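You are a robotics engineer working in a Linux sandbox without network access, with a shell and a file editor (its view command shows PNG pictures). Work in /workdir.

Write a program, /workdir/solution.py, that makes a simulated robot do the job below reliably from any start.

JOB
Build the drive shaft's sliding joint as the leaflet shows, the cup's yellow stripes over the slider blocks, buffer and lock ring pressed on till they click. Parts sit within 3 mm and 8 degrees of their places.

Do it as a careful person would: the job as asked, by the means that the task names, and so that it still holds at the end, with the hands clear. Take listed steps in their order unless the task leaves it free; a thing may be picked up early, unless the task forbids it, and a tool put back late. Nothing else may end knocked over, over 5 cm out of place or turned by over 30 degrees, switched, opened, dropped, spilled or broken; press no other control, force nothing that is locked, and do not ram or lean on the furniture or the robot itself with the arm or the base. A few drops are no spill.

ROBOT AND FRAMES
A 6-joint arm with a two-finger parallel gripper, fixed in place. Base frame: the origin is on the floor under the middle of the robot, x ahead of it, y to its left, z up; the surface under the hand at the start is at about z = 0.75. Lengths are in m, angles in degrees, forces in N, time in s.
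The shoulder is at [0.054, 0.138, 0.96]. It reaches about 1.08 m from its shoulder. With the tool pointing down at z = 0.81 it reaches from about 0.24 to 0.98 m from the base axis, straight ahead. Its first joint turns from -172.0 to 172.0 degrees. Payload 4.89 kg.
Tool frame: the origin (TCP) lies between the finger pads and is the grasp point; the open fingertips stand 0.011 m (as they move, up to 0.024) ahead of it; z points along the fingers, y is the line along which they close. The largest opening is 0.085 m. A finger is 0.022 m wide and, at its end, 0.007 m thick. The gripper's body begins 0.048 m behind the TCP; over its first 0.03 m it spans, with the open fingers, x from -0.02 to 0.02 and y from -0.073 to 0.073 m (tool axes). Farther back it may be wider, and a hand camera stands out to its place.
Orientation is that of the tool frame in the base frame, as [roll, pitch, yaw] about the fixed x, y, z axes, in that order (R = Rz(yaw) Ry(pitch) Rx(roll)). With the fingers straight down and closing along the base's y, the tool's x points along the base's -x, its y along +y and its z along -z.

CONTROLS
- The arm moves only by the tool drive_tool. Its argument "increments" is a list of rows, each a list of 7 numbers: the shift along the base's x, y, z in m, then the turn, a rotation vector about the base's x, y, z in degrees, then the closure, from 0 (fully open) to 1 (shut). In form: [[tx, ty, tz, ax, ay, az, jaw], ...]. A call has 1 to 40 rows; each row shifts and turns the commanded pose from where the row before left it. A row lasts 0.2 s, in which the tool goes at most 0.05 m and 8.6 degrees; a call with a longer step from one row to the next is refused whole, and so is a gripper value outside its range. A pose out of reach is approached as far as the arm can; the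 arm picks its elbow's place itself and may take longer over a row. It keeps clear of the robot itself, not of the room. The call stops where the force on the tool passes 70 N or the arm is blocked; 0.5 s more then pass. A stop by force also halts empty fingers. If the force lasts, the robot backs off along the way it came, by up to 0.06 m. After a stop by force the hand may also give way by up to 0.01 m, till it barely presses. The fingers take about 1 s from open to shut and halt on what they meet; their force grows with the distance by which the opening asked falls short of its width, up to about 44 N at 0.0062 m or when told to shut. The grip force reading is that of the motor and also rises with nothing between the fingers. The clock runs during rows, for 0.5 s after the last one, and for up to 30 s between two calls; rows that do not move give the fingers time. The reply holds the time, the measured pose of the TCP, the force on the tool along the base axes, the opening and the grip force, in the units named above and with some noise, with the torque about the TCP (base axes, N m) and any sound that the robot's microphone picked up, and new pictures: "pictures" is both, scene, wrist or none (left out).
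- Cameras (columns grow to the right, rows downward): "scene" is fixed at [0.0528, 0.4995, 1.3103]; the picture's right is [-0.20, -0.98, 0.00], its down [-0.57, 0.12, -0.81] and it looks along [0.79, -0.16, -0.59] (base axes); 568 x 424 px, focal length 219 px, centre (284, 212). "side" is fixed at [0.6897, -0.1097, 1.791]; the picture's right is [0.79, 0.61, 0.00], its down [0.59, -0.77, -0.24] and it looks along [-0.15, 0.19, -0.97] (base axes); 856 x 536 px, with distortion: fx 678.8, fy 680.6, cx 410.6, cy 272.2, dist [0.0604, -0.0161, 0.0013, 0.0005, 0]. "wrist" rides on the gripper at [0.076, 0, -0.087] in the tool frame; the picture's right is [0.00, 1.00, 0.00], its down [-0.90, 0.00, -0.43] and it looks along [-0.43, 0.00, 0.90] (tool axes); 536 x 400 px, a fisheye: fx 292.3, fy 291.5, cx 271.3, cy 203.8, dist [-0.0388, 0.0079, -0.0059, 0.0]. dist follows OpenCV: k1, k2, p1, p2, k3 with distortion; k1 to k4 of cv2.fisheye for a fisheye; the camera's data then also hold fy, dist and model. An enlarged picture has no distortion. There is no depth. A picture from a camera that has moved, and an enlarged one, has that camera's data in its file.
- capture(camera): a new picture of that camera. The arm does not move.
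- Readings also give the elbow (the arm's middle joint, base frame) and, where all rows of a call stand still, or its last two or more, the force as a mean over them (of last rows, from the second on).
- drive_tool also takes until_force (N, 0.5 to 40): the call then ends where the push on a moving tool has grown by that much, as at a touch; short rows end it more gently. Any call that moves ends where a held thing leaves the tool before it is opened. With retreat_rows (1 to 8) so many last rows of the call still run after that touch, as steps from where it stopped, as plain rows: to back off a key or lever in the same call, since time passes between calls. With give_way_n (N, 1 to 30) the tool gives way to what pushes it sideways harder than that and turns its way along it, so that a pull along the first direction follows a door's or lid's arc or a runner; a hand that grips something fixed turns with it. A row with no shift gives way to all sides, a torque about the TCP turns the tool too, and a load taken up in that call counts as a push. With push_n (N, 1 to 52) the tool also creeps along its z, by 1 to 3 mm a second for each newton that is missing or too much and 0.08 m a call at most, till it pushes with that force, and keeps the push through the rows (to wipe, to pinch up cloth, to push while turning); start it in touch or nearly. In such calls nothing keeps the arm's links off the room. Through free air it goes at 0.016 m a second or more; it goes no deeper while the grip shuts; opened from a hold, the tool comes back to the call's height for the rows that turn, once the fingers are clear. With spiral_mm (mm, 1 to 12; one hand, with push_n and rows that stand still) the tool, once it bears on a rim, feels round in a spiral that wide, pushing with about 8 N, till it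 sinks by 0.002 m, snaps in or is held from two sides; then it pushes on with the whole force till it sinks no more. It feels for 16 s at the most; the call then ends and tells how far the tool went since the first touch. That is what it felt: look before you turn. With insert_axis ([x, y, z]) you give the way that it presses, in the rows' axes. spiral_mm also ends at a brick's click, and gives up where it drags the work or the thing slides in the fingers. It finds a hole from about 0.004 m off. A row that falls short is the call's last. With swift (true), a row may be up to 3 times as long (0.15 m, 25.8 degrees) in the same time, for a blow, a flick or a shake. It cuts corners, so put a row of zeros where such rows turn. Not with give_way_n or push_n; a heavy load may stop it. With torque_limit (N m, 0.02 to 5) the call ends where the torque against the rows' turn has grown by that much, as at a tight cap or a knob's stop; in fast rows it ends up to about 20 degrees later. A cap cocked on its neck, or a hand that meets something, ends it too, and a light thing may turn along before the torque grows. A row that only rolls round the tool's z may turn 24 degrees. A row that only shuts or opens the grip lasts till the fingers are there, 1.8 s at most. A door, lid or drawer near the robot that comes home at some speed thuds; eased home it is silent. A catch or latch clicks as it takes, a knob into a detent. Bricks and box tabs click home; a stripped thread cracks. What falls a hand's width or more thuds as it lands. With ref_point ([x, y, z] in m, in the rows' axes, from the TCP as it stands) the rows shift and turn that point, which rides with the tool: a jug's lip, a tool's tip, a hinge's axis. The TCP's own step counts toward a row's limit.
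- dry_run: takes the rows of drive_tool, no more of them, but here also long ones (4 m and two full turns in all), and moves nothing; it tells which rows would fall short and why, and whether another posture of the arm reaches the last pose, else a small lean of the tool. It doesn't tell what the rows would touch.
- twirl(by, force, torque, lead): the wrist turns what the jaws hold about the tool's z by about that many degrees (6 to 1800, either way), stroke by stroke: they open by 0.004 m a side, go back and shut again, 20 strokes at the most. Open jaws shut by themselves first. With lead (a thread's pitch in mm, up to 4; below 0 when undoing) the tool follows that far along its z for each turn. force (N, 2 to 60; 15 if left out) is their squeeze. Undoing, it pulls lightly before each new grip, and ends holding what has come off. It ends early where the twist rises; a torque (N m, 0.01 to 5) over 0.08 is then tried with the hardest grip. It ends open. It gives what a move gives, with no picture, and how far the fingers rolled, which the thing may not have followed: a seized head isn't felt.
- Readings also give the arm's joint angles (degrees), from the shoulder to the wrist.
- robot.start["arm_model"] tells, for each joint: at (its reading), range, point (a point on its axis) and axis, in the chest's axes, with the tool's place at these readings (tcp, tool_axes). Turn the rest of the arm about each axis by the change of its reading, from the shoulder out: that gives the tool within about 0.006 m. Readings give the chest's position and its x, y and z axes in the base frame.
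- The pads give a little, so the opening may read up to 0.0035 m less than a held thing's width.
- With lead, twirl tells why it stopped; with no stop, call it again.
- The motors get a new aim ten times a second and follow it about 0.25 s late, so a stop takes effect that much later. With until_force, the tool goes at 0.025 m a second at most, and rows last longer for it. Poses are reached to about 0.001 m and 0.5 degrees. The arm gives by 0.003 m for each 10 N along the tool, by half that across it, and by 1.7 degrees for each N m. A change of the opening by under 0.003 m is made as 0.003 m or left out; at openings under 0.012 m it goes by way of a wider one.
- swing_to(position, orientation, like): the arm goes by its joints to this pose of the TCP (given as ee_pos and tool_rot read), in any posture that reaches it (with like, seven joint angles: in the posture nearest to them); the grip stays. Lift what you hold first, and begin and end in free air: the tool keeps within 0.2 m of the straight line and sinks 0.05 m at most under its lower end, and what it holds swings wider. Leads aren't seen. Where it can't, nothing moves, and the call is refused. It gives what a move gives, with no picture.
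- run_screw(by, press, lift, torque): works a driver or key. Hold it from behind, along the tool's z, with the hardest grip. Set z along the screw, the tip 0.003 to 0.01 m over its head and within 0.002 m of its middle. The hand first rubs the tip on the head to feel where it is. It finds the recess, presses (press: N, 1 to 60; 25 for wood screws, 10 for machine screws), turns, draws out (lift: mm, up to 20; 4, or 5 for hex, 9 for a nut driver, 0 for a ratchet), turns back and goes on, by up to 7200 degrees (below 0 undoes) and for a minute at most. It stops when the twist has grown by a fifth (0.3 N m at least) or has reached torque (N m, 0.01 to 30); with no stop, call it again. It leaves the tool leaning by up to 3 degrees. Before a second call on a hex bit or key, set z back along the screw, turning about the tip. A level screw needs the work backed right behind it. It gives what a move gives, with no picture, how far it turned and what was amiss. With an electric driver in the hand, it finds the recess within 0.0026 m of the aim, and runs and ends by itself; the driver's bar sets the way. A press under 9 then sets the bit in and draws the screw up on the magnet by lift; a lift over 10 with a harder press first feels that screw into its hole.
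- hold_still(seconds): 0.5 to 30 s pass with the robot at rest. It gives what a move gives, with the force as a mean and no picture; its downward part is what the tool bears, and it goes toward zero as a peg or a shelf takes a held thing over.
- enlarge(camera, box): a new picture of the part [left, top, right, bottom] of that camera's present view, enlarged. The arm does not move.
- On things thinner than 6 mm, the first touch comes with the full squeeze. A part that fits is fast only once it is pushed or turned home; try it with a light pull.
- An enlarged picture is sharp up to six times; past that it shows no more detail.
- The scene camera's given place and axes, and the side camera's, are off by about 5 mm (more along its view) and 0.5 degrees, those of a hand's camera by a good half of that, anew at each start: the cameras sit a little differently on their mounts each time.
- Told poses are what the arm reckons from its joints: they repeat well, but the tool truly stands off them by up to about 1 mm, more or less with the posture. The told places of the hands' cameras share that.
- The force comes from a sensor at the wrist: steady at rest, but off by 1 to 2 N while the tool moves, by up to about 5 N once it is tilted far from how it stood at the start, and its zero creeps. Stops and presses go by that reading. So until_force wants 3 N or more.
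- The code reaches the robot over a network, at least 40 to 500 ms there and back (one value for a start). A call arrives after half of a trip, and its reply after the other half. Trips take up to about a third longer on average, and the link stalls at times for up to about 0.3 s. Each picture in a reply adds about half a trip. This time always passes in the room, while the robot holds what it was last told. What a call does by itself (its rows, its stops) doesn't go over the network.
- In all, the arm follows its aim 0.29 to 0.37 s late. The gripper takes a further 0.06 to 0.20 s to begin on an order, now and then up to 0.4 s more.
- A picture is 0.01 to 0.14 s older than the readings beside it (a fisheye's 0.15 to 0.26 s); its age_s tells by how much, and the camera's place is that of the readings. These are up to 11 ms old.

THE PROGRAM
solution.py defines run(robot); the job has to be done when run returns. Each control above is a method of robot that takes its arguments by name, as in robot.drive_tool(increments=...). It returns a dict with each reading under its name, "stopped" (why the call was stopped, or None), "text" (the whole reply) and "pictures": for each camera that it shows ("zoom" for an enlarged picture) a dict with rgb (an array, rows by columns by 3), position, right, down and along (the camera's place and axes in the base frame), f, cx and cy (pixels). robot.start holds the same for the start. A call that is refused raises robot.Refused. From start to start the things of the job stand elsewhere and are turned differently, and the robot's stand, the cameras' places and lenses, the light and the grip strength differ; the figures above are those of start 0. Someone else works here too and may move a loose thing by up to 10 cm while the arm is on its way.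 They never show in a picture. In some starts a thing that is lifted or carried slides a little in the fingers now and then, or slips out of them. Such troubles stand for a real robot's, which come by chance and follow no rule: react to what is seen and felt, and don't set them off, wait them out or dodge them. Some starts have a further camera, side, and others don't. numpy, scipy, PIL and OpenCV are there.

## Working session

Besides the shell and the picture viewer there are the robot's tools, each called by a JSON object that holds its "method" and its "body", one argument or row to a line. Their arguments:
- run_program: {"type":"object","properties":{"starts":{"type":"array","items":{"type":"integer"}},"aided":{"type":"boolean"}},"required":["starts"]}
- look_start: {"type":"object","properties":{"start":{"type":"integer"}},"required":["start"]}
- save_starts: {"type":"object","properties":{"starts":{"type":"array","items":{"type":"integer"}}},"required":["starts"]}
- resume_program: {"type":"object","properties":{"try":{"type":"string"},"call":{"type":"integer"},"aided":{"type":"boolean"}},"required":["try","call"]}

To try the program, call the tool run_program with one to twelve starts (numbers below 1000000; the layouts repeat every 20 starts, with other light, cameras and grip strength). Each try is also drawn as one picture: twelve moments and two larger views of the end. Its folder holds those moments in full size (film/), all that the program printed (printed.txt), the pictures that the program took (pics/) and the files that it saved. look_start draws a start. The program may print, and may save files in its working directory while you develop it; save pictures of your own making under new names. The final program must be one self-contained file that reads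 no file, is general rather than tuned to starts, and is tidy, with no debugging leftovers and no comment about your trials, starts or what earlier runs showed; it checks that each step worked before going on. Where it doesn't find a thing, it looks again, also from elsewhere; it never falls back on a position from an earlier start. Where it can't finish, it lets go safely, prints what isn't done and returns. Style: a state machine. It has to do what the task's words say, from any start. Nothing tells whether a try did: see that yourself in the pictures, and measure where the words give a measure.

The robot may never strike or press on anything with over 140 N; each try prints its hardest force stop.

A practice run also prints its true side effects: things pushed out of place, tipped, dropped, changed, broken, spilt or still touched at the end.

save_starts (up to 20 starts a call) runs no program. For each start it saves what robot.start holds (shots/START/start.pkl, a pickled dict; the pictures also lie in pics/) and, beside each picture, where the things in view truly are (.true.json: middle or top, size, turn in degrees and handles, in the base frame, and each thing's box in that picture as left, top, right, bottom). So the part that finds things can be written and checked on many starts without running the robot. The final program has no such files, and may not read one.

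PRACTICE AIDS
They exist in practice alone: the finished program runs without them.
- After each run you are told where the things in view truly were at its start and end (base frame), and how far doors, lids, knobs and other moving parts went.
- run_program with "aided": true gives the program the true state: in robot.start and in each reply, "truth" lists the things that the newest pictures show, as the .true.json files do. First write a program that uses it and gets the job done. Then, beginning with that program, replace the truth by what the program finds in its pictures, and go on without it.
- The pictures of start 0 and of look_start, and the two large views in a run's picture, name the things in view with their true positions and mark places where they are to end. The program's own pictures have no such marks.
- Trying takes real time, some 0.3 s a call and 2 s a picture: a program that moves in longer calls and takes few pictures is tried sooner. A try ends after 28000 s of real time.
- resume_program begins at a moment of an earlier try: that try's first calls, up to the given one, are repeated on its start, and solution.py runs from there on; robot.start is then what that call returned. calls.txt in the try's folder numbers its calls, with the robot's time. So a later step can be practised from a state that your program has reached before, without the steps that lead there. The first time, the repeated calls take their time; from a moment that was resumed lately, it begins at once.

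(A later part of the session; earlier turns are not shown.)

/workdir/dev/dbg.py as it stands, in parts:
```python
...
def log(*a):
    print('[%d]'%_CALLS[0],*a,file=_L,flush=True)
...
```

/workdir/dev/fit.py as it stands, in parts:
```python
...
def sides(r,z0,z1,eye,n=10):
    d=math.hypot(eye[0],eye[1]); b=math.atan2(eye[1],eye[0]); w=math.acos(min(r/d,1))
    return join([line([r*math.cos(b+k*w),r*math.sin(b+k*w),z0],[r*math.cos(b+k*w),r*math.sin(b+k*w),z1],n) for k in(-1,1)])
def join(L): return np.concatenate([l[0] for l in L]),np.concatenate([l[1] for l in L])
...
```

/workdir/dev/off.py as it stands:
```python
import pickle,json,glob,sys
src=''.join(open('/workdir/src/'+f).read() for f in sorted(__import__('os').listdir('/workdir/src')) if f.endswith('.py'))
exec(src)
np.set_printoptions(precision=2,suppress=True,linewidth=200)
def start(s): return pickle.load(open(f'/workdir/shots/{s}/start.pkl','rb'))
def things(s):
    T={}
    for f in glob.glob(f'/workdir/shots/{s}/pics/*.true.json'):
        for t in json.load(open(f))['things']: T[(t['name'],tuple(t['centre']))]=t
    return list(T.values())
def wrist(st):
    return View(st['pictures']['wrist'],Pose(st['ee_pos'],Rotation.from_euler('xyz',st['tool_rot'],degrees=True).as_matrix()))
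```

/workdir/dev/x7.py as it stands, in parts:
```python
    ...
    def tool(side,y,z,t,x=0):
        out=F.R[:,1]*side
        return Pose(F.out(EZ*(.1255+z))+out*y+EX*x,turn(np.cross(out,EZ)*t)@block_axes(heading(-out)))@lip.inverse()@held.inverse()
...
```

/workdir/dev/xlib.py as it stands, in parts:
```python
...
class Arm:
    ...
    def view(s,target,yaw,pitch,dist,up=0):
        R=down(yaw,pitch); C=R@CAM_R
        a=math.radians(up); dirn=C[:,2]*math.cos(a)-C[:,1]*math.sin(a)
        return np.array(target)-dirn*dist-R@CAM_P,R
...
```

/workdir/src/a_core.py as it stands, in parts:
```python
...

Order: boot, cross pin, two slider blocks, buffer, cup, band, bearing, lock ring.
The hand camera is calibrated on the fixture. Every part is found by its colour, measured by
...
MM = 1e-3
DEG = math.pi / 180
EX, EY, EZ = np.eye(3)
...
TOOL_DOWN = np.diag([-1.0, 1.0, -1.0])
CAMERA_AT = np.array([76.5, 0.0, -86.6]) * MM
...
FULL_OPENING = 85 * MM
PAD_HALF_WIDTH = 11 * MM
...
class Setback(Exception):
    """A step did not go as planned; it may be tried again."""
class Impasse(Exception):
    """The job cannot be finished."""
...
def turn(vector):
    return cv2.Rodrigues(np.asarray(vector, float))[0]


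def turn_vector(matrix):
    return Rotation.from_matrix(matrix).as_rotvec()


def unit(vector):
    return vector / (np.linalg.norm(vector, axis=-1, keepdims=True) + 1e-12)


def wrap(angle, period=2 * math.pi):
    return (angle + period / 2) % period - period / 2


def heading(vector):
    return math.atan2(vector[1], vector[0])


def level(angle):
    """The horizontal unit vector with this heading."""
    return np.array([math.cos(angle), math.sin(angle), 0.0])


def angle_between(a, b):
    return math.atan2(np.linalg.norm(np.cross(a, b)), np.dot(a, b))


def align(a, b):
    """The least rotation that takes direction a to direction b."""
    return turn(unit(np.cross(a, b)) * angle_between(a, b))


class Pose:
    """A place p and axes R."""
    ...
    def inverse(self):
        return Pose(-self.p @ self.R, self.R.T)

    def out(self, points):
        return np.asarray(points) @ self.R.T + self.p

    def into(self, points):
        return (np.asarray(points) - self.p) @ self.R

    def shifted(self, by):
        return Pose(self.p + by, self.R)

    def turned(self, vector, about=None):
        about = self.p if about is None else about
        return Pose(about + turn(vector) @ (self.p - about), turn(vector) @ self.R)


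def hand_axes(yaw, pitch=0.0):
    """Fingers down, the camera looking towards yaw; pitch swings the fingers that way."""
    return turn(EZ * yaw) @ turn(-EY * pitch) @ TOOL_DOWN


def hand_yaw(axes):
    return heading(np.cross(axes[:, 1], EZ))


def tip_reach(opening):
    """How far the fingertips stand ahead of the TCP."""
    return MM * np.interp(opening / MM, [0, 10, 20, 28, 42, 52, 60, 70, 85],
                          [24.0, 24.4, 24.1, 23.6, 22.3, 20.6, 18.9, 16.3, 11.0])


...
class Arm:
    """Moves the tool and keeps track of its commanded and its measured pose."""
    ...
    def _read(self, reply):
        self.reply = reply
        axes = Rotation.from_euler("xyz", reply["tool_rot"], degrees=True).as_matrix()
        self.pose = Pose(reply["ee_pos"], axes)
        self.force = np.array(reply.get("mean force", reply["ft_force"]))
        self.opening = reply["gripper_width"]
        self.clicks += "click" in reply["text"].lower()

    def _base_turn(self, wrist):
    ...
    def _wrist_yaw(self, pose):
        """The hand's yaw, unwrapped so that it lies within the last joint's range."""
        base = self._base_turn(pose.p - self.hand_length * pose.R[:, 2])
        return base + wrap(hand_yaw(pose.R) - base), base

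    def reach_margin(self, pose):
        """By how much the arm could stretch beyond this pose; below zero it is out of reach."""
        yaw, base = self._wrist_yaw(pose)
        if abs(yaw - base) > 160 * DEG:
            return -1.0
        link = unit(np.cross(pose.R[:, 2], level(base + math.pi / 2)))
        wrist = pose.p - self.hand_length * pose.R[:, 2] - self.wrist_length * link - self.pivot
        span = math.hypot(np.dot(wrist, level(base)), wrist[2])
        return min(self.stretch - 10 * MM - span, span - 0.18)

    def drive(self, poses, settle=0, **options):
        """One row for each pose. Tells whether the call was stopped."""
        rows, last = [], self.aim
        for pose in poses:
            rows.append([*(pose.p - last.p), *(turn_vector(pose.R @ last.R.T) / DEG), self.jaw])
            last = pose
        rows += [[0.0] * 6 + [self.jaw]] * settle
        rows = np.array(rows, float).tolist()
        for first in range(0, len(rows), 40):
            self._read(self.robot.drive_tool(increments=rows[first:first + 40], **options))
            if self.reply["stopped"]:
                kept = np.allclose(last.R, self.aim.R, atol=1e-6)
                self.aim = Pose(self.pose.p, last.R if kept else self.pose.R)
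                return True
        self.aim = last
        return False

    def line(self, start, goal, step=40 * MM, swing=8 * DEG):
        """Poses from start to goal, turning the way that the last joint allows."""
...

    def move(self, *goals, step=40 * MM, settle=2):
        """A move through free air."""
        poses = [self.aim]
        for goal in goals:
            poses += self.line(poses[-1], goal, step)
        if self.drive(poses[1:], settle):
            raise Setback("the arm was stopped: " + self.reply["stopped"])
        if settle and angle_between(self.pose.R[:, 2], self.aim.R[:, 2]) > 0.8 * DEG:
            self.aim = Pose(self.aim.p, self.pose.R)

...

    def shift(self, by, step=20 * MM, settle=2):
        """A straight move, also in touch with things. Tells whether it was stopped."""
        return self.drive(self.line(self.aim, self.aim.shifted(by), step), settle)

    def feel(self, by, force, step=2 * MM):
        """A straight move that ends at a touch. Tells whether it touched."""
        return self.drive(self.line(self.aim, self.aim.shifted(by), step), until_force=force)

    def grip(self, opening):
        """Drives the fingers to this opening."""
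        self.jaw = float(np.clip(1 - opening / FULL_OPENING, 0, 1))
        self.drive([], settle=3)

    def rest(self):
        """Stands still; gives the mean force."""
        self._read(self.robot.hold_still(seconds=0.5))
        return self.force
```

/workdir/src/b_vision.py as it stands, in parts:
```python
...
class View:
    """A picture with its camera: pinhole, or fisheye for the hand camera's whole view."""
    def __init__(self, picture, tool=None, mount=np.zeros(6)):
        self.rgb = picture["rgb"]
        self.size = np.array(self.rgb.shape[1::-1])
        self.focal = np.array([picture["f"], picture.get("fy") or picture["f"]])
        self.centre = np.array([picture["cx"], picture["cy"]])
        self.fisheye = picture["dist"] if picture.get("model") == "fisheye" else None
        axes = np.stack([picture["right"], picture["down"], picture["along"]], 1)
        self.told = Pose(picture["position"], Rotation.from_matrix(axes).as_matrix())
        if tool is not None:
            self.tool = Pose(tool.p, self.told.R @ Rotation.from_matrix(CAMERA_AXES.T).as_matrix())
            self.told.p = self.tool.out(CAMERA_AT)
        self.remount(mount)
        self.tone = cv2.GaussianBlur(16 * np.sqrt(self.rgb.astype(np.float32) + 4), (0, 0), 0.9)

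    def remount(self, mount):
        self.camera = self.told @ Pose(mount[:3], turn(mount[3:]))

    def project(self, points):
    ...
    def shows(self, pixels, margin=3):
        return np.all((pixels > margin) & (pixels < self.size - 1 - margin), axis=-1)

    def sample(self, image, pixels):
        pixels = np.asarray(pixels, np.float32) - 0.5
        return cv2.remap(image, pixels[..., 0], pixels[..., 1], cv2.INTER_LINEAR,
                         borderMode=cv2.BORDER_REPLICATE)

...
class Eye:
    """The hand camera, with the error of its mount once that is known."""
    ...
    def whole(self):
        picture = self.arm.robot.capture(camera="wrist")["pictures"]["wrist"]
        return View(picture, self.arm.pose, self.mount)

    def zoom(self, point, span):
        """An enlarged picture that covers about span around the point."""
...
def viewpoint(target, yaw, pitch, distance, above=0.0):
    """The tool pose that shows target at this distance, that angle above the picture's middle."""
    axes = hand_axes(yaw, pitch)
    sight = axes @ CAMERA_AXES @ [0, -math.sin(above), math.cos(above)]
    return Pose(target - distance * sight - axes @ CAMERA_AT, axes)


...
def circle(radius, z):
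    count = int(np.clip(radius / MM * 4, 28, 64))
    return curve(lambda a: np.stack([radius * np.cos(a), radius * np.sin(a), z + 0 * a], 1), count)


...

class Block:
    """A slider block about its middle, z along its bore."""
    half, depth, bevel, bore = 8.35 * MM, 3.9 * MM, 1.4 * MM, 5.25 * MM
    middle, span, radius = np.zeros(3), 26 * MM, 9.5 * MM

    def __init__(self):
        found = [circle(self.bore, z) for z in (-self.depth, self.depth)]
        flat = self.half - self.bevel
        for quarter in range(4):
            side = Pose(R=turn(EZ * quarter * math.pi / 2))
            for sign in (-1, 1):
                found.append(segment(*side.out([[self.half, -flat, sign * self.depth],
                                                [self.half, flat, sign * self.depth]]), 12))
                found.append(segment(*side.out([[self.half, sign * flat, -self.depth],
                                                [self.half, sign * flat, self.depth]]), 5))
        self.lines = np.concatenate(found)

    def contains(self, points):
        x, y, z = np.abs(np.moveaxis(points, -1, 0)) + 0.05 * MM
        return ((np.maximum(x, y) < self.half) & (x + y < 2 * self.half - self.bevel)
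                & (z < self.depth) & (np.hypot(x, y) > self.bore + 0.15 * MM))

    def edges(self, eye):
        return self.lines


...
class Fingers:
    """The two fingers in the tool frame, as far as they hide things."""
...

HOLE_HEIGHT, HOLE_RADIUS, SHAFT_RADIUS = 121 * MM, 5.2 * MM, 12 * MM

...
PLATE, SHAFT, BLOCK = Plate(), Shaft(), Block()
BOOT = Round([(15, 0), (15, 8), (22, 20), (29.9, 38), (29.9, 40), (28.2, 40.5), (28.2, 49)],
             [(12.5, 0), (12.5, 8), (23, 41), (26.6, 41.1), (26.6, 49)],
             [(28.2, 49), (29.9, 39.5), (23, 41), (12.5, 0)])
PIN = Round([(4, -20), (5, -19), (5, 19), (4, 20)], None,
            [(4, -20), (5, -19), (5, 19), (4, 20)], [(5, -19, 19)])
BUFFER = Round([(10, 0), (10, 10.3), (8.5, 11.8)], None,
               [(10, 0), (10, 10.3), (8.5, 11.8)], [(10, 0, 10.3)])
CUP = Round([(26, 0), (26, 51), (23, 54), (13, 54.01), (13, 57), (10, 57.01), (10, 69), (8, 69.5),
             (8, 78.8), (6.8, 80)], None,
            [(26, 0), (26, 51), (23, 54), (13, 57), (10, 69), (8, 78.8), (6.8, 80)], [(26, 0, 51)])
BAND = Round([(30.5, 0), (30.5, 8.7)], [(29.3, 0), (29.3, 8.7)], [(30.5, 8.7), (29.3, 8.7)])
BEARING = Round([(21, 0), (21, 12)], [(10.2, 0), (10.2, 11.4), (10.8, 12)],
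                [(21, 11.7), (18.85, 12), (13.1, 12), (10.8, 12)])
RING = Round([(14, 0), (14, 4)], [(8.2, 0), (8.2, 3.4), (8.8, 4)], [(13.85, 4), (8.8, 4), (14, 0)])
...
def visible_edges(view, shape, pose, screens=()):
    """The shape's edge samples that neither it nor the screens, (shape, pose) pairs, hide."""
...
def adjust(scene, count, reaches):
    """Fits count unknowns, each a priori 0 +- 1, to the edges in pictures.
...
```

View /tmp/m.jpg

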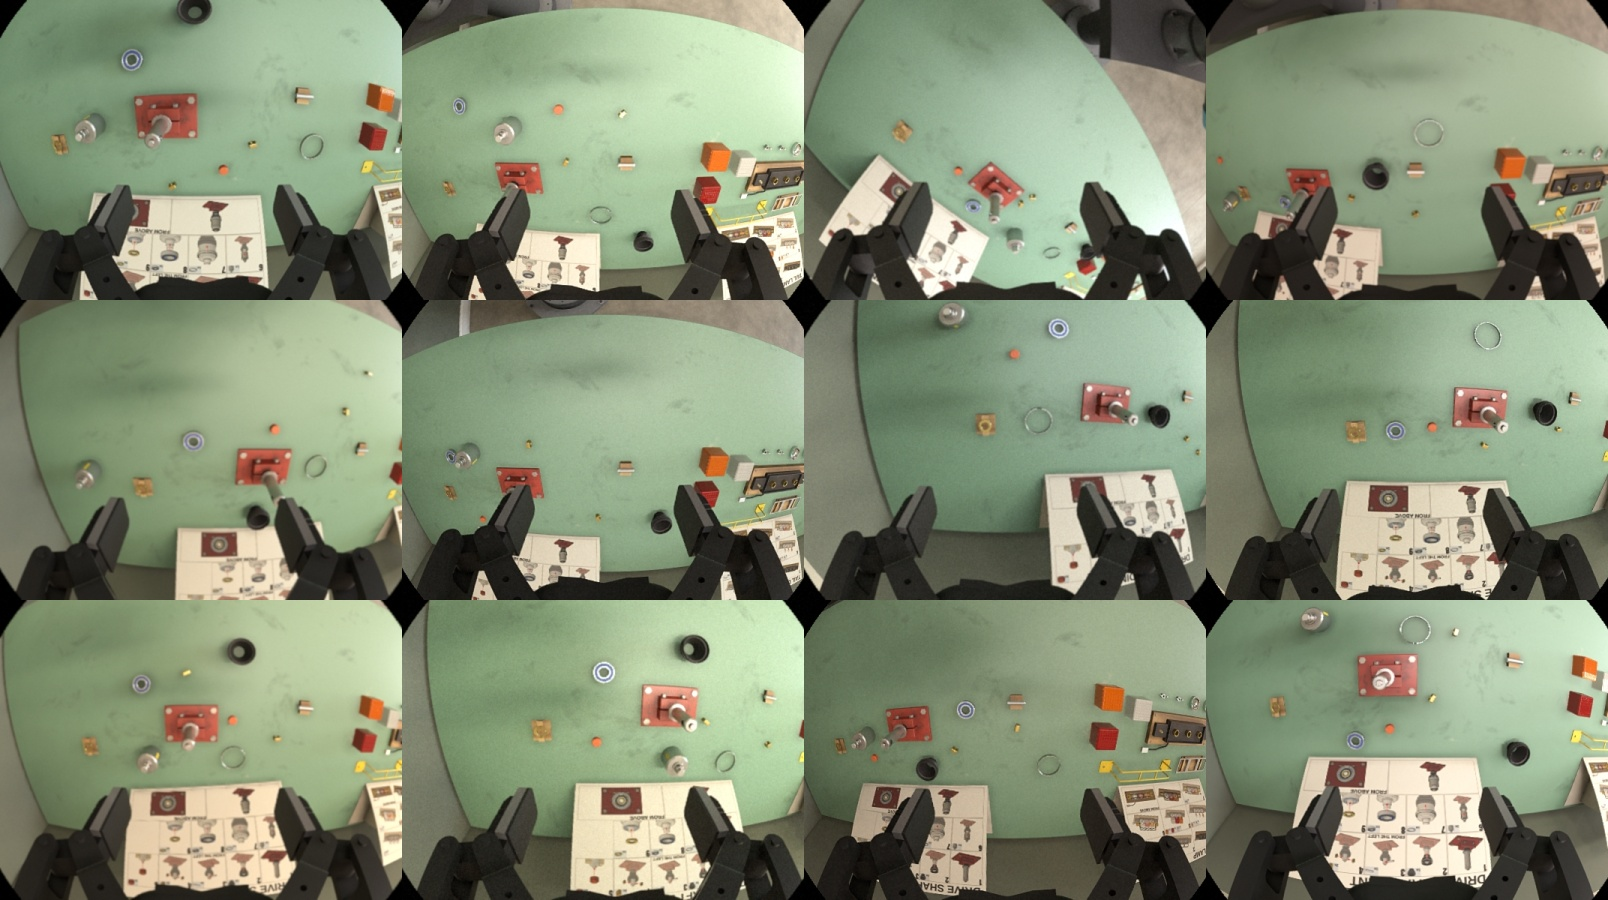

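```bash
cd /workdir; cat > src/c_find.py <<'E'

# ---------------------------------------------------------------- finding things by colour

def ramp(value, low, high):
    return np.clip((value - low) / (high - low), 0, 1)


def tint(rgb, usable):
    """Redness, blueness and brightness of each pixel, as logarithms, against the bench near it."""
    red, green, blue = np.moveaxis(np.log(cv2.GaussianBlur(rgb.astype(np.float32), (0, 0), 0.7) + 4), -1, 0)
    colour = np.dstack([red - green, blue - green, (red + green + blue) / 3])
    greenish = usable & (colour[..., 0] < -0.02) & (colour[..., 1] < -0.05) & (colour[..., 2] > 3.8)
    usual = np.median(colour[greenish if greenish.any() else usable], 0)
    bench = usual
    for tolerance in (0.09, 0.06, 0.05):
        off = (colour - bench) / [tolerance, 1.3 * tolerance, 7 * tolerance]
        weight = (usable & (np.linalg.norm(off, axis=2) < 1)).astype(np.float32)[..., None]
        sums = cv2.GaussianBlur(np.dstack([colour * weight, weight]), (0, 0), 14)
        bench = (sums[..., :3] + 1e-3 * usual) / (sums[..., 3:] + 1e-3)
    return np.moveaxis(colour - bench, -1, 0).astype(np.float32)


def colour_maps(rgb, usable):
    """How much each pixel looks like each material, from 0 to 1."""
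    red, blue, light = tint(rgb, usable)
    dark = ramp(-light, 0.6, 0.9)
    ripple = np.abs(light - cv2.GaussianBlur(light, (0, 0), 2.0))
    return {
        "thing": np.maximum(ramp(np.hypot(red, 0.7 * blue), 0.05, 0.11), dark),
        "red": ramp(red, 0.3, 0.45) * ramp(blue, -0.15, -0.02),
        "orange": ramp(red, 0.4, 0.55) * ramp(-blue, -0.05, 0.05),
        "brass": ramp(red - blue, 0.15, 0.4) * ramp(-red, -0.6, -0.45),
        "blue": ramp(blue - red, 0.08, 0.2) * ramp(blue, 0.1, 0.2),
        "black": dark,
        "steel": ramp(red, 0.05, 0.11) * ramp(blue - red, -0.3, -0.17) * ramp(light, -0.7, -0.45),
        "thin": cv2.dilate(ramp(ripple, 0.02, 0.08), np.ones((2, 2))),
    }


class Mark:
    """A patch of one material that gives a thing away: a disc, a ring or a bar, in millimetres."""

    def __init__(self, material, height, width, hole=0, length=0):
        self.material, self.height, self.width = material, height * MM, width * MM
        self.hole, self.length = hole * MM, length * MM

    def stencils(self, cell):
        """For each heading: the patch and its surroundings, each summing to one."""
        count = int((math.hypot(self.width, self.length) / 2 + 10 * MM) / cell)
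        y, x = np.mgrid[-count:count + 1, -count:count + 1] * cell
        for angle in np.arange(0, 180, 10 if self.length else 180) * DEG:
            if self.length:
                along, across = x * math.cos(angle) + y * math.sin(angle), y * math.cos(angle) - x * math.sin(angle)
                beyond = np.maximum(np.abs(along) - self.length / 2, np.abs(across) - self.width / 2)
            else:
                beyond = np.hypot(x, y) - self.width / 2
                if self.hole:
                    beyond = np.maximum(beyond, self.hole / 2 - np.hypot(x, y))
            patch, around = beyond <= 0, (beyond > 4 * MM) & (beyond < 9 * MM)
            yield angle, patch / patch.sum(), around / around.sum()


class Overview:
    """A whole picture of the bench, in which things are spotted by their marks."""
    cell = 2 * MM

    def __init__(self, view, table, fingers=True):
        self.view, self.table = view, table
        rows, columns = np.mgrid[:view.size[1], :view.size[0]]
        self.usable = np.ones(rows.shape, bool)
        if fingers:
            tips = view.project(view.tool.out([[PAD_HALF_WIDTH, 0, tip_reach(FULL_OPENING)]]))
            self.usable = ((rows < tips[0, 1] - 8)
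                           & (np.hypot(columns - view.centre[0], rows - view.centre[1]) < 280))
        self.maps = {name: (values * self.usable).astype(np.float32)
                     for name, values in colour_maps(view.rgb, self.usable).items()}
        self.maps["bench"] = ((1 - self.maps["thing"]) * self.usable).astype(np.float32)
        self.maps["seen"] = self.usable.astype(np.float32)

    def read(self, material, points):
        pixels = self.view.project(points)
        return self.view.sample(self.maps[material], pixels) * self.view.shows(pixels, 1)

    def spot(self, mark, centre, reach, count=4):
        """The likeliest places of the mark within reach of centre: (score, place, heading)."""
        steps = np.arange(-reach, reach, self.cell)
        grid = np.dstack([*np.meshgrid(centre[0] + steps, centre[1] + steps),
                          np.full((len(steps),) * 2, self.table + mark.height)])
        image = self.read(mark.material, grid)
        scores, angles = [], []
        for angle, patch, around in mark.stencils(self.cell):
            scores.append(cv2.filter2D(image, -1, patch) * (1 - cv2.filter2D(image, -1, around)) ** 2)
            angles.append(angle)
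        score, best = np.max(scores, 0), np.argmax(scores, 0)
        found = []
        while len(found) < count and score.max() > 0.12:
            row, column = np.unravel_index(score.argmax(), score.shape)
            found.append((float(score.max()), grid[row, column], angles[best[row, column]]))
            score[np.linalg.norm(grid - grid[row, column], axis=2) < max(18 * MM, 0.6 * mark.width)] = 0
        return found
E
cat > /tmp/t.py <<'E'
exec(open('/workdir/dev/off.py').read())
import time
M={'boot':Mark('black',35,52),'pin':Mark('steel',17,7,length=38),'block':Mark('brass',10,14),'buffer':Mark('orange',9,19),'cup':Mark('steel',56,46),'band':Mark('thin',6,63,56),'bearing':Mark('blue',12,38,26),'ring':Mark('brass',15,30),'plate':Mark('red',10,90,length=124)}
from collections import defaultdict
R=defaultdict(list); ims=[]
t0=time.time()
for s in range(20):
    st=start(s); v=wrist(st); T=things(s); o=Overview(v,.75)
    pin=[t for t in T if 'pin' in t['name']][0]
    F=np.array(pin['centre'])+(turn(EZ*(-45*DEG if s==2 else 0))@[.049,-.275,0]); T.append(dict(name='plate',centre=F))
    ims.append(np.dstack([o.maps['thing'],o.maps['steel'],o.maps['thin']]))
    for n,m in M.items():
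        c=o.spot(m,v.camera.p,.5,6)
        for t in T:
            if t['name'].split()[-1]!=n: continue
            p=np.array([*t['centre'][:2],.75+m.height]); u=v.project(p)
            if not v.shows(u,12) or u[1]>225 or not o.usable[int(u[1]),int(u[0])]: continue
            k=[(i,x) for i,x in enumerate(c) if np.linalg.norm(x[1][:2]-p[:2])<.02]
            R[n].append('%d:%d/%.2f/%d'%(s,k[0][0],k[0][1][0],np.linalg.norm(k[0][1][1][:2]-p[:2])*1000) if k else '%d:MISS'%s)
    sv=View(st['pictures']['scene']); c=Overview(sv,.75,False).spot(M['plate'],[.6,0],.7,6)
    k=[(i,x) for i,x in enumerate(c) if np.linalg.norm(x[1][:2]-F[:2])<.04]
    R['scene'].append('%d:%d/%.2f/%d/%d'%(s,k[0][0],k[0][1][0],np.linalg.norm(k[0][1][1][:2]-F[:2])*1000,k[0][1][2]/DEG) if k else '%d:MISS'%s)
for n in R: print(n,' '.join(R[n]))
print(time.time()-t0)
cv2.imwrite('/tmp/m.jpg',np.vstack([np.hstack([i[:260] for i in ims[i*3:i*3+3]]) for i in range(2)])*255)
E
python3 /tmp/t.py
```

```text
pin 0:0/0.90/1 1:0/0.86/3 4:2/0.75/8 6:4/0.61/9 7:0/0.80/5 8:0/0.83/0 9:0/0.81/9 10:0/0.84/0 11:0/0.89/3 14:0/0.81/0 15:0/0.82/6 17:0/0.87/4 18:0/0.84/4 19:0/0.90/4
block 0:0/0.98/1 1:0/0.77/4 1:MISS 4:0/0.88/5 4:MISS 5:0/0.92/0 6:MISS 7:0/0.88/3 7:1/0.73/3 8:2/0.83/3 8:0/0.93/3 9:2/0.70/5 9:1/0.71/8 10:0/0.98/3 10:1/0.89/2 11:0/0.88/1 11:MISS 14:0/0.96/1 14:1/0.91/3 15:1/0.67/6 16:0/0.90/2 16:1/0.83/1 19:0/0.93/2 19:1/0.75/4
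cup 0:0/0.65/6 1:0/0.80/2 5:0/0.47/9 6:0/0.80/4 8:1/0.61/3 9:0/0.74/5 10:4/0.35/12 11:0/0.76/8 15:0/0.48/10 16:0/0.70/3 18:0/0.92/3
band 0:0/0.50/2 3:0/0.75/0 4:0/0.43/8 6:0/0.70/2 7:0/0.84/4 8:0/0.59/1 9:0/0.32/14 10:0/0.43/3 11:0/0.79/4 15:0/0.48/5 18:0/0.68/2 19:0/0.79/3
bearing 0:0/0.89/1 1:0/0.85/2 4:0/0.90/4 5:0/0.75/0 6:0/0.78/0 7:0/0.86/2 8:0/0.84/0 9:0/0.95/4 10:0/0.92/2 11:0/0.84/1 14:0/0.88/2 16:0/0.83/2 17:0/0.86/6
ring 0:MISS 2:2/0.28/15 6:5/0.29/18 7:MISS 8:5/0.29/12 9:MISS 10:MISS 11:MISS 16:MISS 19:MISS
plate 0:0/0.78/0 4:0/0.73/5 6:0/0.70/2 7:0/0.73/2 8:0/0.82/1 9:0/0.71/4 10:0/0.82/0 11:0/0.77/0 14:0/0.83/4 15:0/0.78/4 16:0/0.70/0 18:0/0.81/4 19:0/0.83/0
scene 0:0/0.75/13/90 1:0/0.76/25/90 2:0/0.45/8/40 3:0/0.71/2/90 4:0/0.83/3/90 5:0/0.74/18/90 6:0/0.82/2/90 7:0/0.70/14/90 8:0/0.81/11/90 9:0/0.75/10/90 10:0/0.80/14/90 11:0/0.86/8/90 12:0/0.81/11/90 13:0/0.78/11/90 14:0/0.82/17/90 15:0/0.77/6/90 16:0/0.80/6/90 17:0/0.79/16/90 18:0/0.82/12/90 19:0/0.83/12/90
buffer 1:0/0.90/1 3:MISS 4:0/0.93/5 6:0/0.93/1 7:0/0.96/2 8:0/0.95/1 9:0/0.99/4 10:0/0.92/0 11:0/0.97/1 16:0/0.92/1 19:0/0.99/3
boot 6:0/0.49/11 7:0/0.46/14 8:1/0.74/3 9:0/0.58/18 10:0/0.59/9 11:3/0.51/12 12:0/0.59/11 14:1/0.54/7 16:0/0.51/13 17:1/0.58/5 19:1/0.76/3
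79.98206377029419[ WARN:0@80.286] global loadsave.cpp:1063 imwrite_ Unsupported depth image for selected encoder is fallbacked to CV_8U.
```

View /tmp/m.jpg

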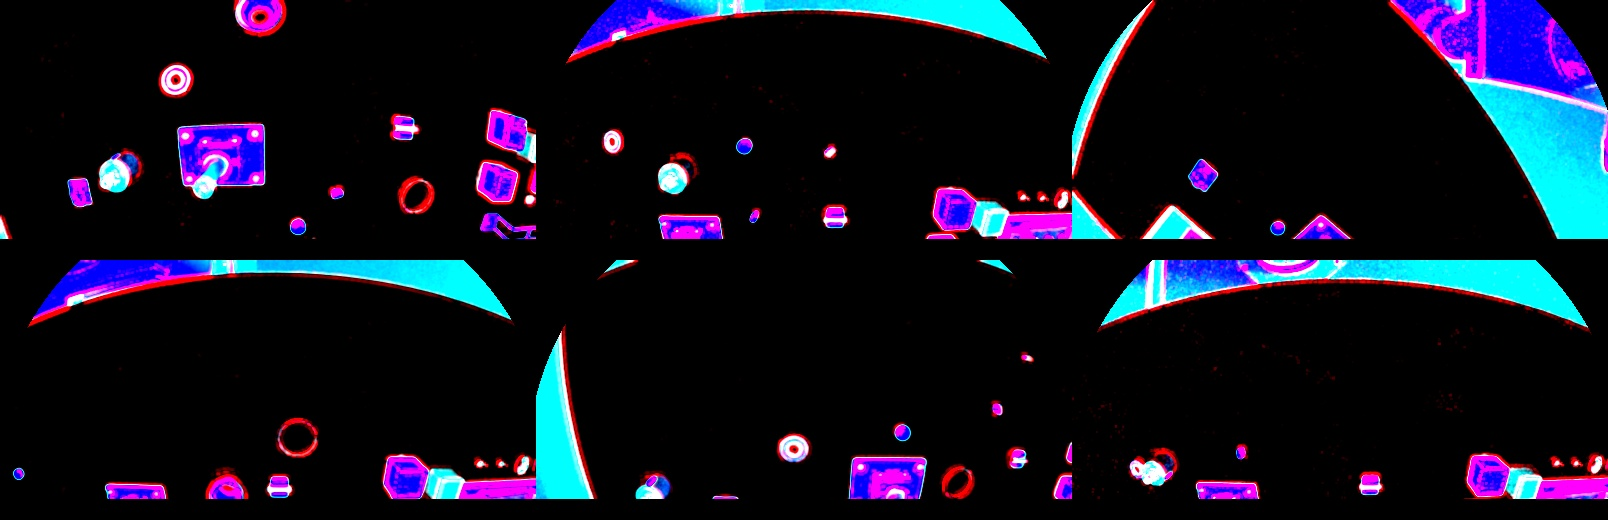

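```bash
cd /workdir; python3 - <<'E'
s=open('src/c_find.py').read()
a=s.index('def colour_maps'); 
s=s[:a]+'''def colour_maps(rgb, usable):
    """How much each pixel looks like each material, from 0 to 1."""
    red, blue, light = tint(rgb, usable)
    dark = ramp(-light, 0.6, 0.9)
    thing = np.maximum(ramp(np.hypot(red, 0.7 * blue), 0.05, 0.11), dark)
    ripple = np.abs(light - cv2.GaussianBlur(light, (0, 0), 2.0))
    maps = {
        "seen": 1.0,
        "bench": 1 - thing,
        "red": ramp(red, 0.3, 0.45) * ramp(blue, -0.15, -0.02),
        "orange": ramp(red, 0.35, 0.5) * ramp(-blue, -0.1, 0.0),
        "brass": np.maximum(ramp(red - blue, 0.15, 0.4), 0.6 * thing) * ramp(-red, -0.6, -0.45),
        "blue": ramp(blue - red, 0.08, 0.2) * ramp(blue, 0.1, 0.2),
        "black": dark,
        "steel": ramp(red, 0.05, 0.11) * ramp(blue - red, -0.3, -0.17) * ramp(light, -0.7, -0.45),
        "thin": cv2.dilate(ramp(ripple, 0.02, 0.08), np.ones((2, 2))),
    }
    return {name: (values * usable).astype(np.float32) for name, values in maps.items()}


class Mark:
    """A patch of one material that gives a thing away: a disc, a ring or a bar.

    Sizes are in millimetres; the material has to end within gap of the patch.
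    """

    def __init__(self, material, height, width, hole=0, length=0, gap=4):
        self.material, self.height, self.width = material, height * MM, width * MM
        self.hole, self.length, self.gap = hole * MM, length * MM, gap * MM

    def stencils(self, cell):
        """For each heading: the patch, its surroundings and the bench farther out."""
        count = int((math.hypot(self.width, self.length) / 2 + 26 * MM) / cell)
        y, x = np.mgrid[-count:count + 1, -count:count + 1] * cell
        for angle in np.arange(0, 180, 15 if self.length else 180) * DEG:
            if self.length:
                along = np.abs(x * math.cos(angle) + y * math.sin(angle)) - self.length / 2
                across = np.abs(y * math.cos(angle) - x * math.sin(angle)) - self.width / 2
                beyond = np.maximum(along, across)
            else:
                beyond = np.hypot(x, y) - self.width / 2
                if self.hole:
                    beyond = np.maximum(beyond, self.hole / 2 - np.hypot(x, y))
            zones = beyond <= 0, np.abs(beyond - self.gap - 2.5 * MM) < 2.5 * MM, np.abs(beyond - 22 * MM) < 3 * MM
            yield angle, [(zone / zone.sum()).astype(np.float32) for zone in zones]


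class Overview:
    """A whole picture of the bench, in which things are spotted by their marks."""
    cell = 2 * MM

    def __init__(self, view):
        self.view = view
        rows, columns = np.mgrid[:view.size[1], :view.size[0]]
        usable = np.ones(rows.shape, bool)
        if view.tool:
            tips = view.project(view.tool.out([PAD_HALF_WIDTH, 0, tip_reach(FULL_OPENING)]))
            usable = (rows < tips[1] - 8) & (np.hypot(columns - view.centre[0], rows - view.centre[1]) < 280)
        self.maps = colour_maps(view.rgb, usable)

    def read(self, material, pixels):
        columns, rows = np.moveaxis(np.clip(pixels, 0, self.view.size - 1).astype(int), -1, 0)
        return self.maps[material][rows, columns] * self.view.shows(pixels, 1)

    def spot(self, mark, table, centre, reach, count=4):
        """The likeliest places of the mark within reach of centre: (score, place, heading)."""
        steps = np.arange(-reach, reach, self.cell)
        grid = np.dstack([*np.meshgrid(centre[0] + steps, centre[1] + steps),
                          np.full((len(steps),) * 2, table + mark.height)])
        pixels = self.view.project(grid)
        image, bench = self.read(mark.material, pixels), self.read("bench", pixels)
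        scores, angles = [], []
        for angle, (patch, around, far) in mark.stencils(self.cell):
            scores.append(cv2.filter2D(image, -1, patch) * (1 - cv2.filter2D(image, -1, around)) ** 2
                          * cv2.filter2D(bench, -1, far))
            angles.append(angle)
        score, best = np.max(scores, 0), np.argmax(scores, 0)
        found = []
        while len(found) < count and score.max() > 0.08:
            row, column = np.unravel_index(score.argmax(), score.shape)
            found.append((float(score.max()), grid[row, column], angles[best[row, column]]))
            cv2.circle(score, (int(column), int(row)), int(max(16 * MM, 0.6 * mark.width) / self.cell), 0, -1)
        return found
'''
open('src/c_find.py','w').write(s)
s=open('src/b_vision.py').read()
s=s.replace("""        if tool is not None:
            self.tool = Pose(""","""        self.tool = None
        if tool is not None:
            self.tool = Pose(""")
open('src/b_vision.py','w').write(s)
E
sed -i "s/Overview(v,.75)/Overview(v)/; s/o.spot(m,v.camera.p,.5,6)/o.spot(m,.75,v.camera.p,.45,6)/; s/Overview(sv,.75,False).spot(M\['plate'\],/Overview(sv).spot(M['plate'],.75,/; s/'ring':Mark('brass',15,30)/'ring':Mark('brass',12,32,gap=12)/; s/Mark('black',35,52)/Mark('black',30,50,gap=10)/; s/Mark('steel',56,46)/Mark('steel',56,46,gap=8)/; s/ or not o.usable\[int(u\[1\]),int(u\[0\])\]/ or not o.read('seen',u) or abs(p[1]-v.camera.p[1])>.4/; /ims.append/d; /imwrite/d" /tmp/t.py; python3 /tmp/t.py
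```

```text
boot 0:2/0.43/3 6:0/0.62/9 7:0/0.62/12 8:2/0.76/5 9:0/0.71/6 10:0/0.59/7 11:0/0.70/4 12:0/0.59/10 14:0/0.58/4 16:0/0.65/11 17:0/0.79/9 19:0/0.78/3
pin 0:0/0.90/1 1:0/0.85/4 8:0/0.83/0 10:0/0.82/0 11:0/0.90/3 14:0/0.85/0 15:0/0.83/7 17:0/0.86/4 18:0/0.85/4 19:0/0.91/3
block 0:0/0.96/1 1:0/0.75/4 1:1/0.60/2 4:0/0.71/5 4:1/0.49/3 5:0/0.82/1 7:0/0.81/3 7:1/0.67/9 8:0/0.84/1 8:1/0.83/3 9:1/0.56/8 10:0/0.96/3 10:1/0.93/2 11:0/0.91/1 11:1/0.61/2 14:1/0.87/1 14:0/0.90/3 16:0/0.68/2 19:0/0.80/2 19:1/0.74/2
cup 0:0/0.83/4 1:0/0.98/2 5:0/0.48/8 6:0/0.73/8 8:0/0.87/5 9:0/0.72/8 10:0/0.49/4 11:0/0.80/11 15:0/0.63/9 16:0/0.64/5 18:0/0.77/7
band 0:0/0.52/2 3:0/0.76/0 4:0/0.34/8 6:0/0.70/2 7:0/0.84/4 8:0/0.59/0 9:0/0.30/4 10:0/0.34/5 11:0/0.72/4 15:0/0.49/5 18:0/0.71/2 19:0/0.79/3
bearing 0:0/0.90/1 1:0/0.87/2 4:0/0.94/4 6:0/0.79/0 7:0/0.88/2 8:0/0.83/0 9:0/0.96/4 10:0/0.96/2 11:0/0.78/3 14:0/0.90/3 16:0/0.83/2 17:0/0.90/5
ring 0:2/0.56/10 2:0/0.54/5 6:0/0.68/2 7:0/0.67/5 8:2/0.47/5 9:1/0.66/4 11:1/0.64/10 16:0/0.68/3 19:1/0.51/7
plate 0:0/0.76/1 4:0/0.47/5 6:0/0.66/2 7:0/0.73/2 8:0/0.77/1 9:0/0.69/4 10:0/0.77/0 11:0/0.77/0 14:0/0.79/4 15:0/0.53/4 16:0/0.69/0 18:0/0.50/4 19:0/0.77/0
scene 0:0/0.73/13/90 1:0/0.73/24/90 2:0/0.45/10/45 3:0/0.66/2/90 4:0/0.80/3/90 5:0/0.69/17/90 6:0/0.78/2/90 7:0/0.68/14/90 8:0/0.72/11/90 9:0/0.67/10/90 10:0/0.77/14/90 11:0/0.81/8/90 12:0/0.74/11/90 13:0/0.75/11/90 14:0/0.79/17/90 15:0/0.76/6/90 16:0/0.78/6/90 17:0/0.77/16/90 18:0/0.71/12/90 19:0/0.80/12/90
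buffer 1:0/0.98/2 4:0/0.98/5 6:0/0.99/1 7:0/1.00/2 8:0/0.88/1 9:0/1.00/4 10:0/0.88/0 11:0/0.99/1 16:0/0.96/1 19:0/1.00/3
64.77301454544067
```

```bash
cd /workdir; python3 - <<'E'
s=open('src/a_core.py').read()
s=s.replace('''        self.clicks += "click" in reply["text"].lower()
''','''        heard = reply["text"].partition("heard:")[2].partition("\\n")[0]
        self.clicks += "snap" in heard or "click" in heard
''')
a=s.index('    def reach_margin'); b=s.index('    def drive')
s=s[:a]+'''    def reach_margin(self, pose):
        """By how much the arm could stretch beyond this pose; below zero it is out of reach."""
        base = self._wrist_yaw(pose)[1]
        link = unit(np.cross(pose.R[:, 2], level(base + math.pi / 2)))
        if angle_between(link, -pose.R[:, 0]) > 160 * DEG:
            return -1.0
        wrist = pose.p - self.hand_length * pose.R[:, 2] - self.wrist_length * link - self.pivot
        span = math.hypot(np.dot(wrist, level(base)), wrist[2])
        return min(self.stretch - 10 * MM - span, span - 0.18)

    def outward(self, point):
        """The heading from the arm's foot to a point."""
        return heading(point - self.pivot)

    def within_reach(self, pose):
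        """The pose, moved towards or away from the arm's foot as far as it needs to be."""
        way = level(self.outward(pose.p)) * (-1 if np.linalg.norm((pose.p - self.pivot)[:2]) > 0.55 else 1)
        for shift in np.arange(0, 0.35, 0.01):
            if self.reach_margin(pose.shifted(way * shift)) > 0:
                return pose.shifted(way * shift)
        return pose

'''+s[b:]
a=s.index('    def move('); b=s.index('    def shift(')
s=s[:a]+'''    def move(self, *goals, step=40 * MM):
        """A move through free air, with a short dwell at each corner."""
        poses = [self.aim]
        for goal in goals:
            poses += self.line(poses[-1], goal, step) + [goal]
        if self.drive(poses[1:], settle=2):
            raise Setback("the arm was stopped: " + self.reply["stopped"])
        if np.linalg.norm(turn_vector(self.pose.R @ self.aim.R.T)) > 1.0 * DEG:
            self.aim = Pose(self.aim.p, self.pose.R)
        if np.abs(self.pose.p - self.aim.p).max() > 1.5 * MM:
            self.aim = Pose(self.pose.p, self.aim.R)

    def place(self, goal, point=np.zeros(3)):
        """A short move that brings a point of the tool frame as near to its goal as the arm can."""
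        self.move(goal, step=20 * MM)
        for _ in range(3):
            error = (goal.out(point) - self.pose.out(point)) / MM
            steps = np.where(np.abs(error) > 0.56, np.round(error), 0) * MM
            if not steps.any():
                break
            self.shift(steps)

'''+s[b:]
s=s.replace("def shift(self, by, step=20 * MM, settle=2):","def shift(self, by, step=20 * MM):").replace("step), settle)","step), settle=3)")
open('src/a_core.py','w').write(s)
s=open('src/b_vision.py').read()
s=s.replace('''class Block:''','''class Oval:
    """A soft round part as fingers that close along its y narrow it."""

    def __init__(self, shape, narrowing):
        self.shape, self.middle, self.span = shape, shape.middle, shape.span
        self.scale = np.array([narrowing ** -0.8, narrowing, 1.0])

    def contains(self, points):
        return self.shape.contains(points / self.scale)

    def edges(self, eye):
        return self.shape.edges(eye / self.scale) * self.scale


class Block:''')
s=s.replace('''HOLE_HEIGHT, HOLE_RADIUS, SHAFT_RADIUS = 121 * MM, 5.2 * MM, 12 * MM''','''HOLE_HEIGHT, HOLE_RADIUS, SHAFT_RADIUS, SPIGOT_TOP = 121 * MM, 5.2 * MM, 12 * MM, 140 * MM''')
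open('src/b_vision.py','w').write(s)
E
cat > src/d_parts.py <<'E'

# ---------------------------------------------------------------- the parts and the bench

def grasp_pose(point, yaw, pitch, opening, tips):
    """The tool pose with the fingertips' lowest corners at height tips, gripping above point."""
    axes = hand_axes(yaw, pitch)
    along = np.clip(pitch / (35 * DEG) * PAD_HALF_WIDTH, -9 * MM, 9 * MM)
    height = tips + (PAD_HALF_WIDTH - abs(along)) * abs(math.sin(pitch))
    return Pose([point[0], point[1], height] - axes @ [along, 0, tip_reach(opening)], axes)


def lying(angle):
    """Axes with z level, pointing along this heading, and y up."""
    return np.stack([level(angle + math.pi / 2), EZ, level(angle)], 1)


class Part:
    """A round part that stands on the bench as it will sit on the shaft. Sizes in millimetres.

    tips: how far above its foot the fingertips grip it; stand: the height of its holder, if any.
    """

    def __init__(self, name, shape, mark, width, tips, squeeze=10, stand=0, pitches=(0, 18, 32)):
        self.name, self.shape, self.mark = name, shape, mark
        self.width, self.tips, self.squeeze, self.stand = np.array([width, tips, squeeze, stand]) * MM
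        self.pitches = np.array(pitches) * DEG
        self.pose = None

    def rests(self, place, table):
        """The poses in which it may be resting about this place."""
        return [Pose([*place[:2], table + height]) for height in {0, self.stand}]

    def yaws(self):
        return np.arange(0, 360, 10) * DEG

    def grasps(self):
        """Tool poses from which it can be fitted without changing the grip."""
        return [grasp_pose(self.pose.p, yaw, pitch, self.width, self.pose.p[2] + self.tips)
                for pitch in self.pitches for yaw in self.yaws()]

    def seen(self, view, pose):
        self.pose = pose

    def in_fingers(self, tool):
        """Its pose in the tool frame once the fingers have shut on it and centred it."""
        held = tool.inverse() @ Pose(self.pose.p, turn(EZ * hand_yaw(tool.R)))
        held.p[1] = 0
        return held

    def gripped_shape(self, opening):
        return Oval(self.shape, opening / self.width) if opening < self.width - MM else self.shape


class Cup(Part):
    """The cup; its x axis runs through the yellow stripes."""

    @staticmethod
    def stripe(view, pose):
        """The angle about the cup's axis at which a stripe shows, or None."""
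        angles = np.arange(0, 360, 0.5) * DEG
        normals = np.stack([np.cos(angles), np.sin(angles), 0 * angles], 1)
        points = normals[:, None] * CUP.radius + np.linspace(20, 38, 8)[:, None] * MM * EZ
        facing = (unit(pose.into(view.camera.p) - points) * normals[:, None]).sum(2) > 0.08
        red, green, blue = np.moveaxis(view.sample(view.rgb, view.project(pose.out(points))) + 1.0, -1, 0)
        yellow = (np.minimum(red, 1.2 * green) - blue) / (red + green + blue + 30) > 0.17
        striped = (yellow & facing).mean(1) > 0.6
        return np.angle(np.exp(2j * angles[striped]).sum()) / 2 if striped.sum() > 14 else None

    def seen(self, view, pose):
        angle = self.stripe(view, pose)
        if angle is None:
            angle = heading(pose.into(view.camera.p)) + math.pi / 2
        self.pose = pose @ Pose(R=turn(EZ * angle))

    def yaws(self):
        return heading(self.pose.R[:, 0]) + (np.arange(-30, 31, 10) + [[0], [180]]).ravel() * DEG

    def in_fingers(self, tool):
        held = tool.inverse() @ self.pose
        held.p[1] = 0
        return held


class Lying(Part):
    """A part that is gripped with its axis level, sticking out ahead of the fingers' middle."""

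    def __init__(self, *details, ahead, **more):
        super().__init__(*details, **more)
        self.ahead = ahead * MM

    def rests(self, place, table):
        return [Pose([*place[:2], table + height + self.width / 2], lying(angle))
                for height in {0, self.stand} for angle in np.arange(0, 180, 12) * DEG]

    def grasps(self):
        return [grasp_pose(self.pose.p - way * self.ahead, heading(way), 0, self.width,
                           self.pose.p[2] - self.width / 2 + self.tips)
                for way in (self.pose.R[:, 2], -self.pose.R[:, 2])]

    def in_fingers(self, tool):
        return Pose(tool.into(self.pose.p) * [1, 0, 1], TOOL_DOWN.T @ lying(0))

    def gripped_shape(self, opening):
        return self.shape


def hand_points(opening):
    """Points on the outside of the fingers, the gripper, the wrist and the camera."""
    tip, half, points = tip_reach(opening), opening / 2, []
    for z, x, y in [(tip, 11, half), (tip, 11, half + 7 * MM), (tip - 12 * MM, 11, half + 9 * MM),
                    (tip - 20 * MM, 14, half + 16 * MM), (tip - 40 * MM, 20, half + 26 * MM),
                    (tip - 55 * MM, 20, min(half + 48 * MM, 73 * MM))]:
        points += [[along, side * y, z] for along in np.linspace(-x, x, 5) * MM for side in (-1, 1)]
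    for z, radius, x in [(-78, 45, 0), (-150, 55, 0), (-70, 26, 76), (-95, 30, 76)]:
        points += [(radius * level(angle) + [x, 0, z]) * MM for angle in np.arange(0, 360, 20) * DEG]
    return np.array(points)


class Bench:
    """A map of how high things stand on the bench."""
    cell, reach = 3 * MM, 0.66

    def __init__(self, fixture, parts):
        self.fixture, self.parts, self.table = fixture, parts, fixture.p[2]
        self.corner = fixture.p[:2] - self.reach
        steps = np.arange(0, 2 * self.reach, self.cell)
        self.grid = np.dstack([*np.meshgrid(*(self.corner[:, None] + steps)), np.full((len(steps),) * 2, self.table)])
        self.others = np.zeros(self.grid.shape[:2], np.float32)
        self.shaft_top = SPIGOT_TOP

    def carve(self, overviews):
        """A place is free from the height at which some picture shows bare bench behind it."""
        def shown(material, points):
            return np.max([o.read(material, o.view.project(points)) for o in overviews], 0) > 0.6

        self.others[:] = 0
        taken = shown("seen", self.grid)
        for low, high in zip(LEVELS, LEVELS[1:]):
            taken[taken] = ~shown("bench", self.grid[taken] + EZ * low)
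            self.others[taken] = high
        local = np.abs(self.fixture.into(self.grid))
        self.others[(local[..., :2] < PLATE.half + 8 * MM).all(2)] = 0
        self.others[(local[..., :2] < PLATE.half).all(2)] = 13 * MM
        self.others[(local[..., :2] < [40 * MM, 34 * MM]).all(2)] = 42 * MM

    def distance(self, point):
        return np.linalg.norm(self.grid[..., :2] - point[:2], axis=2)

    def account_for(self, part):
        """Takes a part that has been recognised, and its holder, out of the other things."""
        foot = part.pose.out(part.shape.edges(EZ)[:, 0])[:, 2].min() - self.table
        apart = self.distance(part.pose.out(part.shape.middle))
        reach = 0.6 * part.shape.span + 6 * MM if foot < 6 * MM else 40 * MM
        self.others[(apart < reach) & (self.distance(self.fixture.p) > 60 * MM)] = 0

    def heights(self, without=None):
        heights = self.others.copy()
        heights[self.distance(self.fixture.p) < 33 * MM] = self.shaft_top
        for part in self.parts:
            if part.pose is not None and part is not without:
                points = part.pose.out(part.shape.edges(EZ)[:, 0])
                cells = np.round((points[:, :2] - self.corner) / self.cell).astype(np.int32)
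                patch = cv2.fillConvexPoly(0 * heights, cv2.convexHull(cells), points[:, 2].max() - self.table)
                heights = np.maximum(heights, patch)
        return heights

    def clash(self, heights, points):
        """How far, in sum, points reach down into things on the map."""
        columns, rows = np.clip(np.round((points[:, :2] - self.corner) / self.cell), 0, len(heights) - 1).astype(int).T
        return float(np.clip(self.table + heights[rows, columns] - points[:, 2], 0, 20 * MM).sum())

    def widen(self, heights, margin):
        size = 2 * round(margin / self.cell) + 1
        wide = cv2.dilate(heights, cv2.getStructuringElement(cv2.MORPH_ELLIPSE, (size, size)))
        return wide + margin * (wide > 0)


LEVELS = np.array([0, 10, 20, 35, 50, 65, 80, 100, 130, 160, 200, 240, 270]) * MM
E
cat > src/e_job.py <<'E'

# ---------------------------------------------------------------- the job

PLATE_MARK = Mark("red", 10, 90, length=124)
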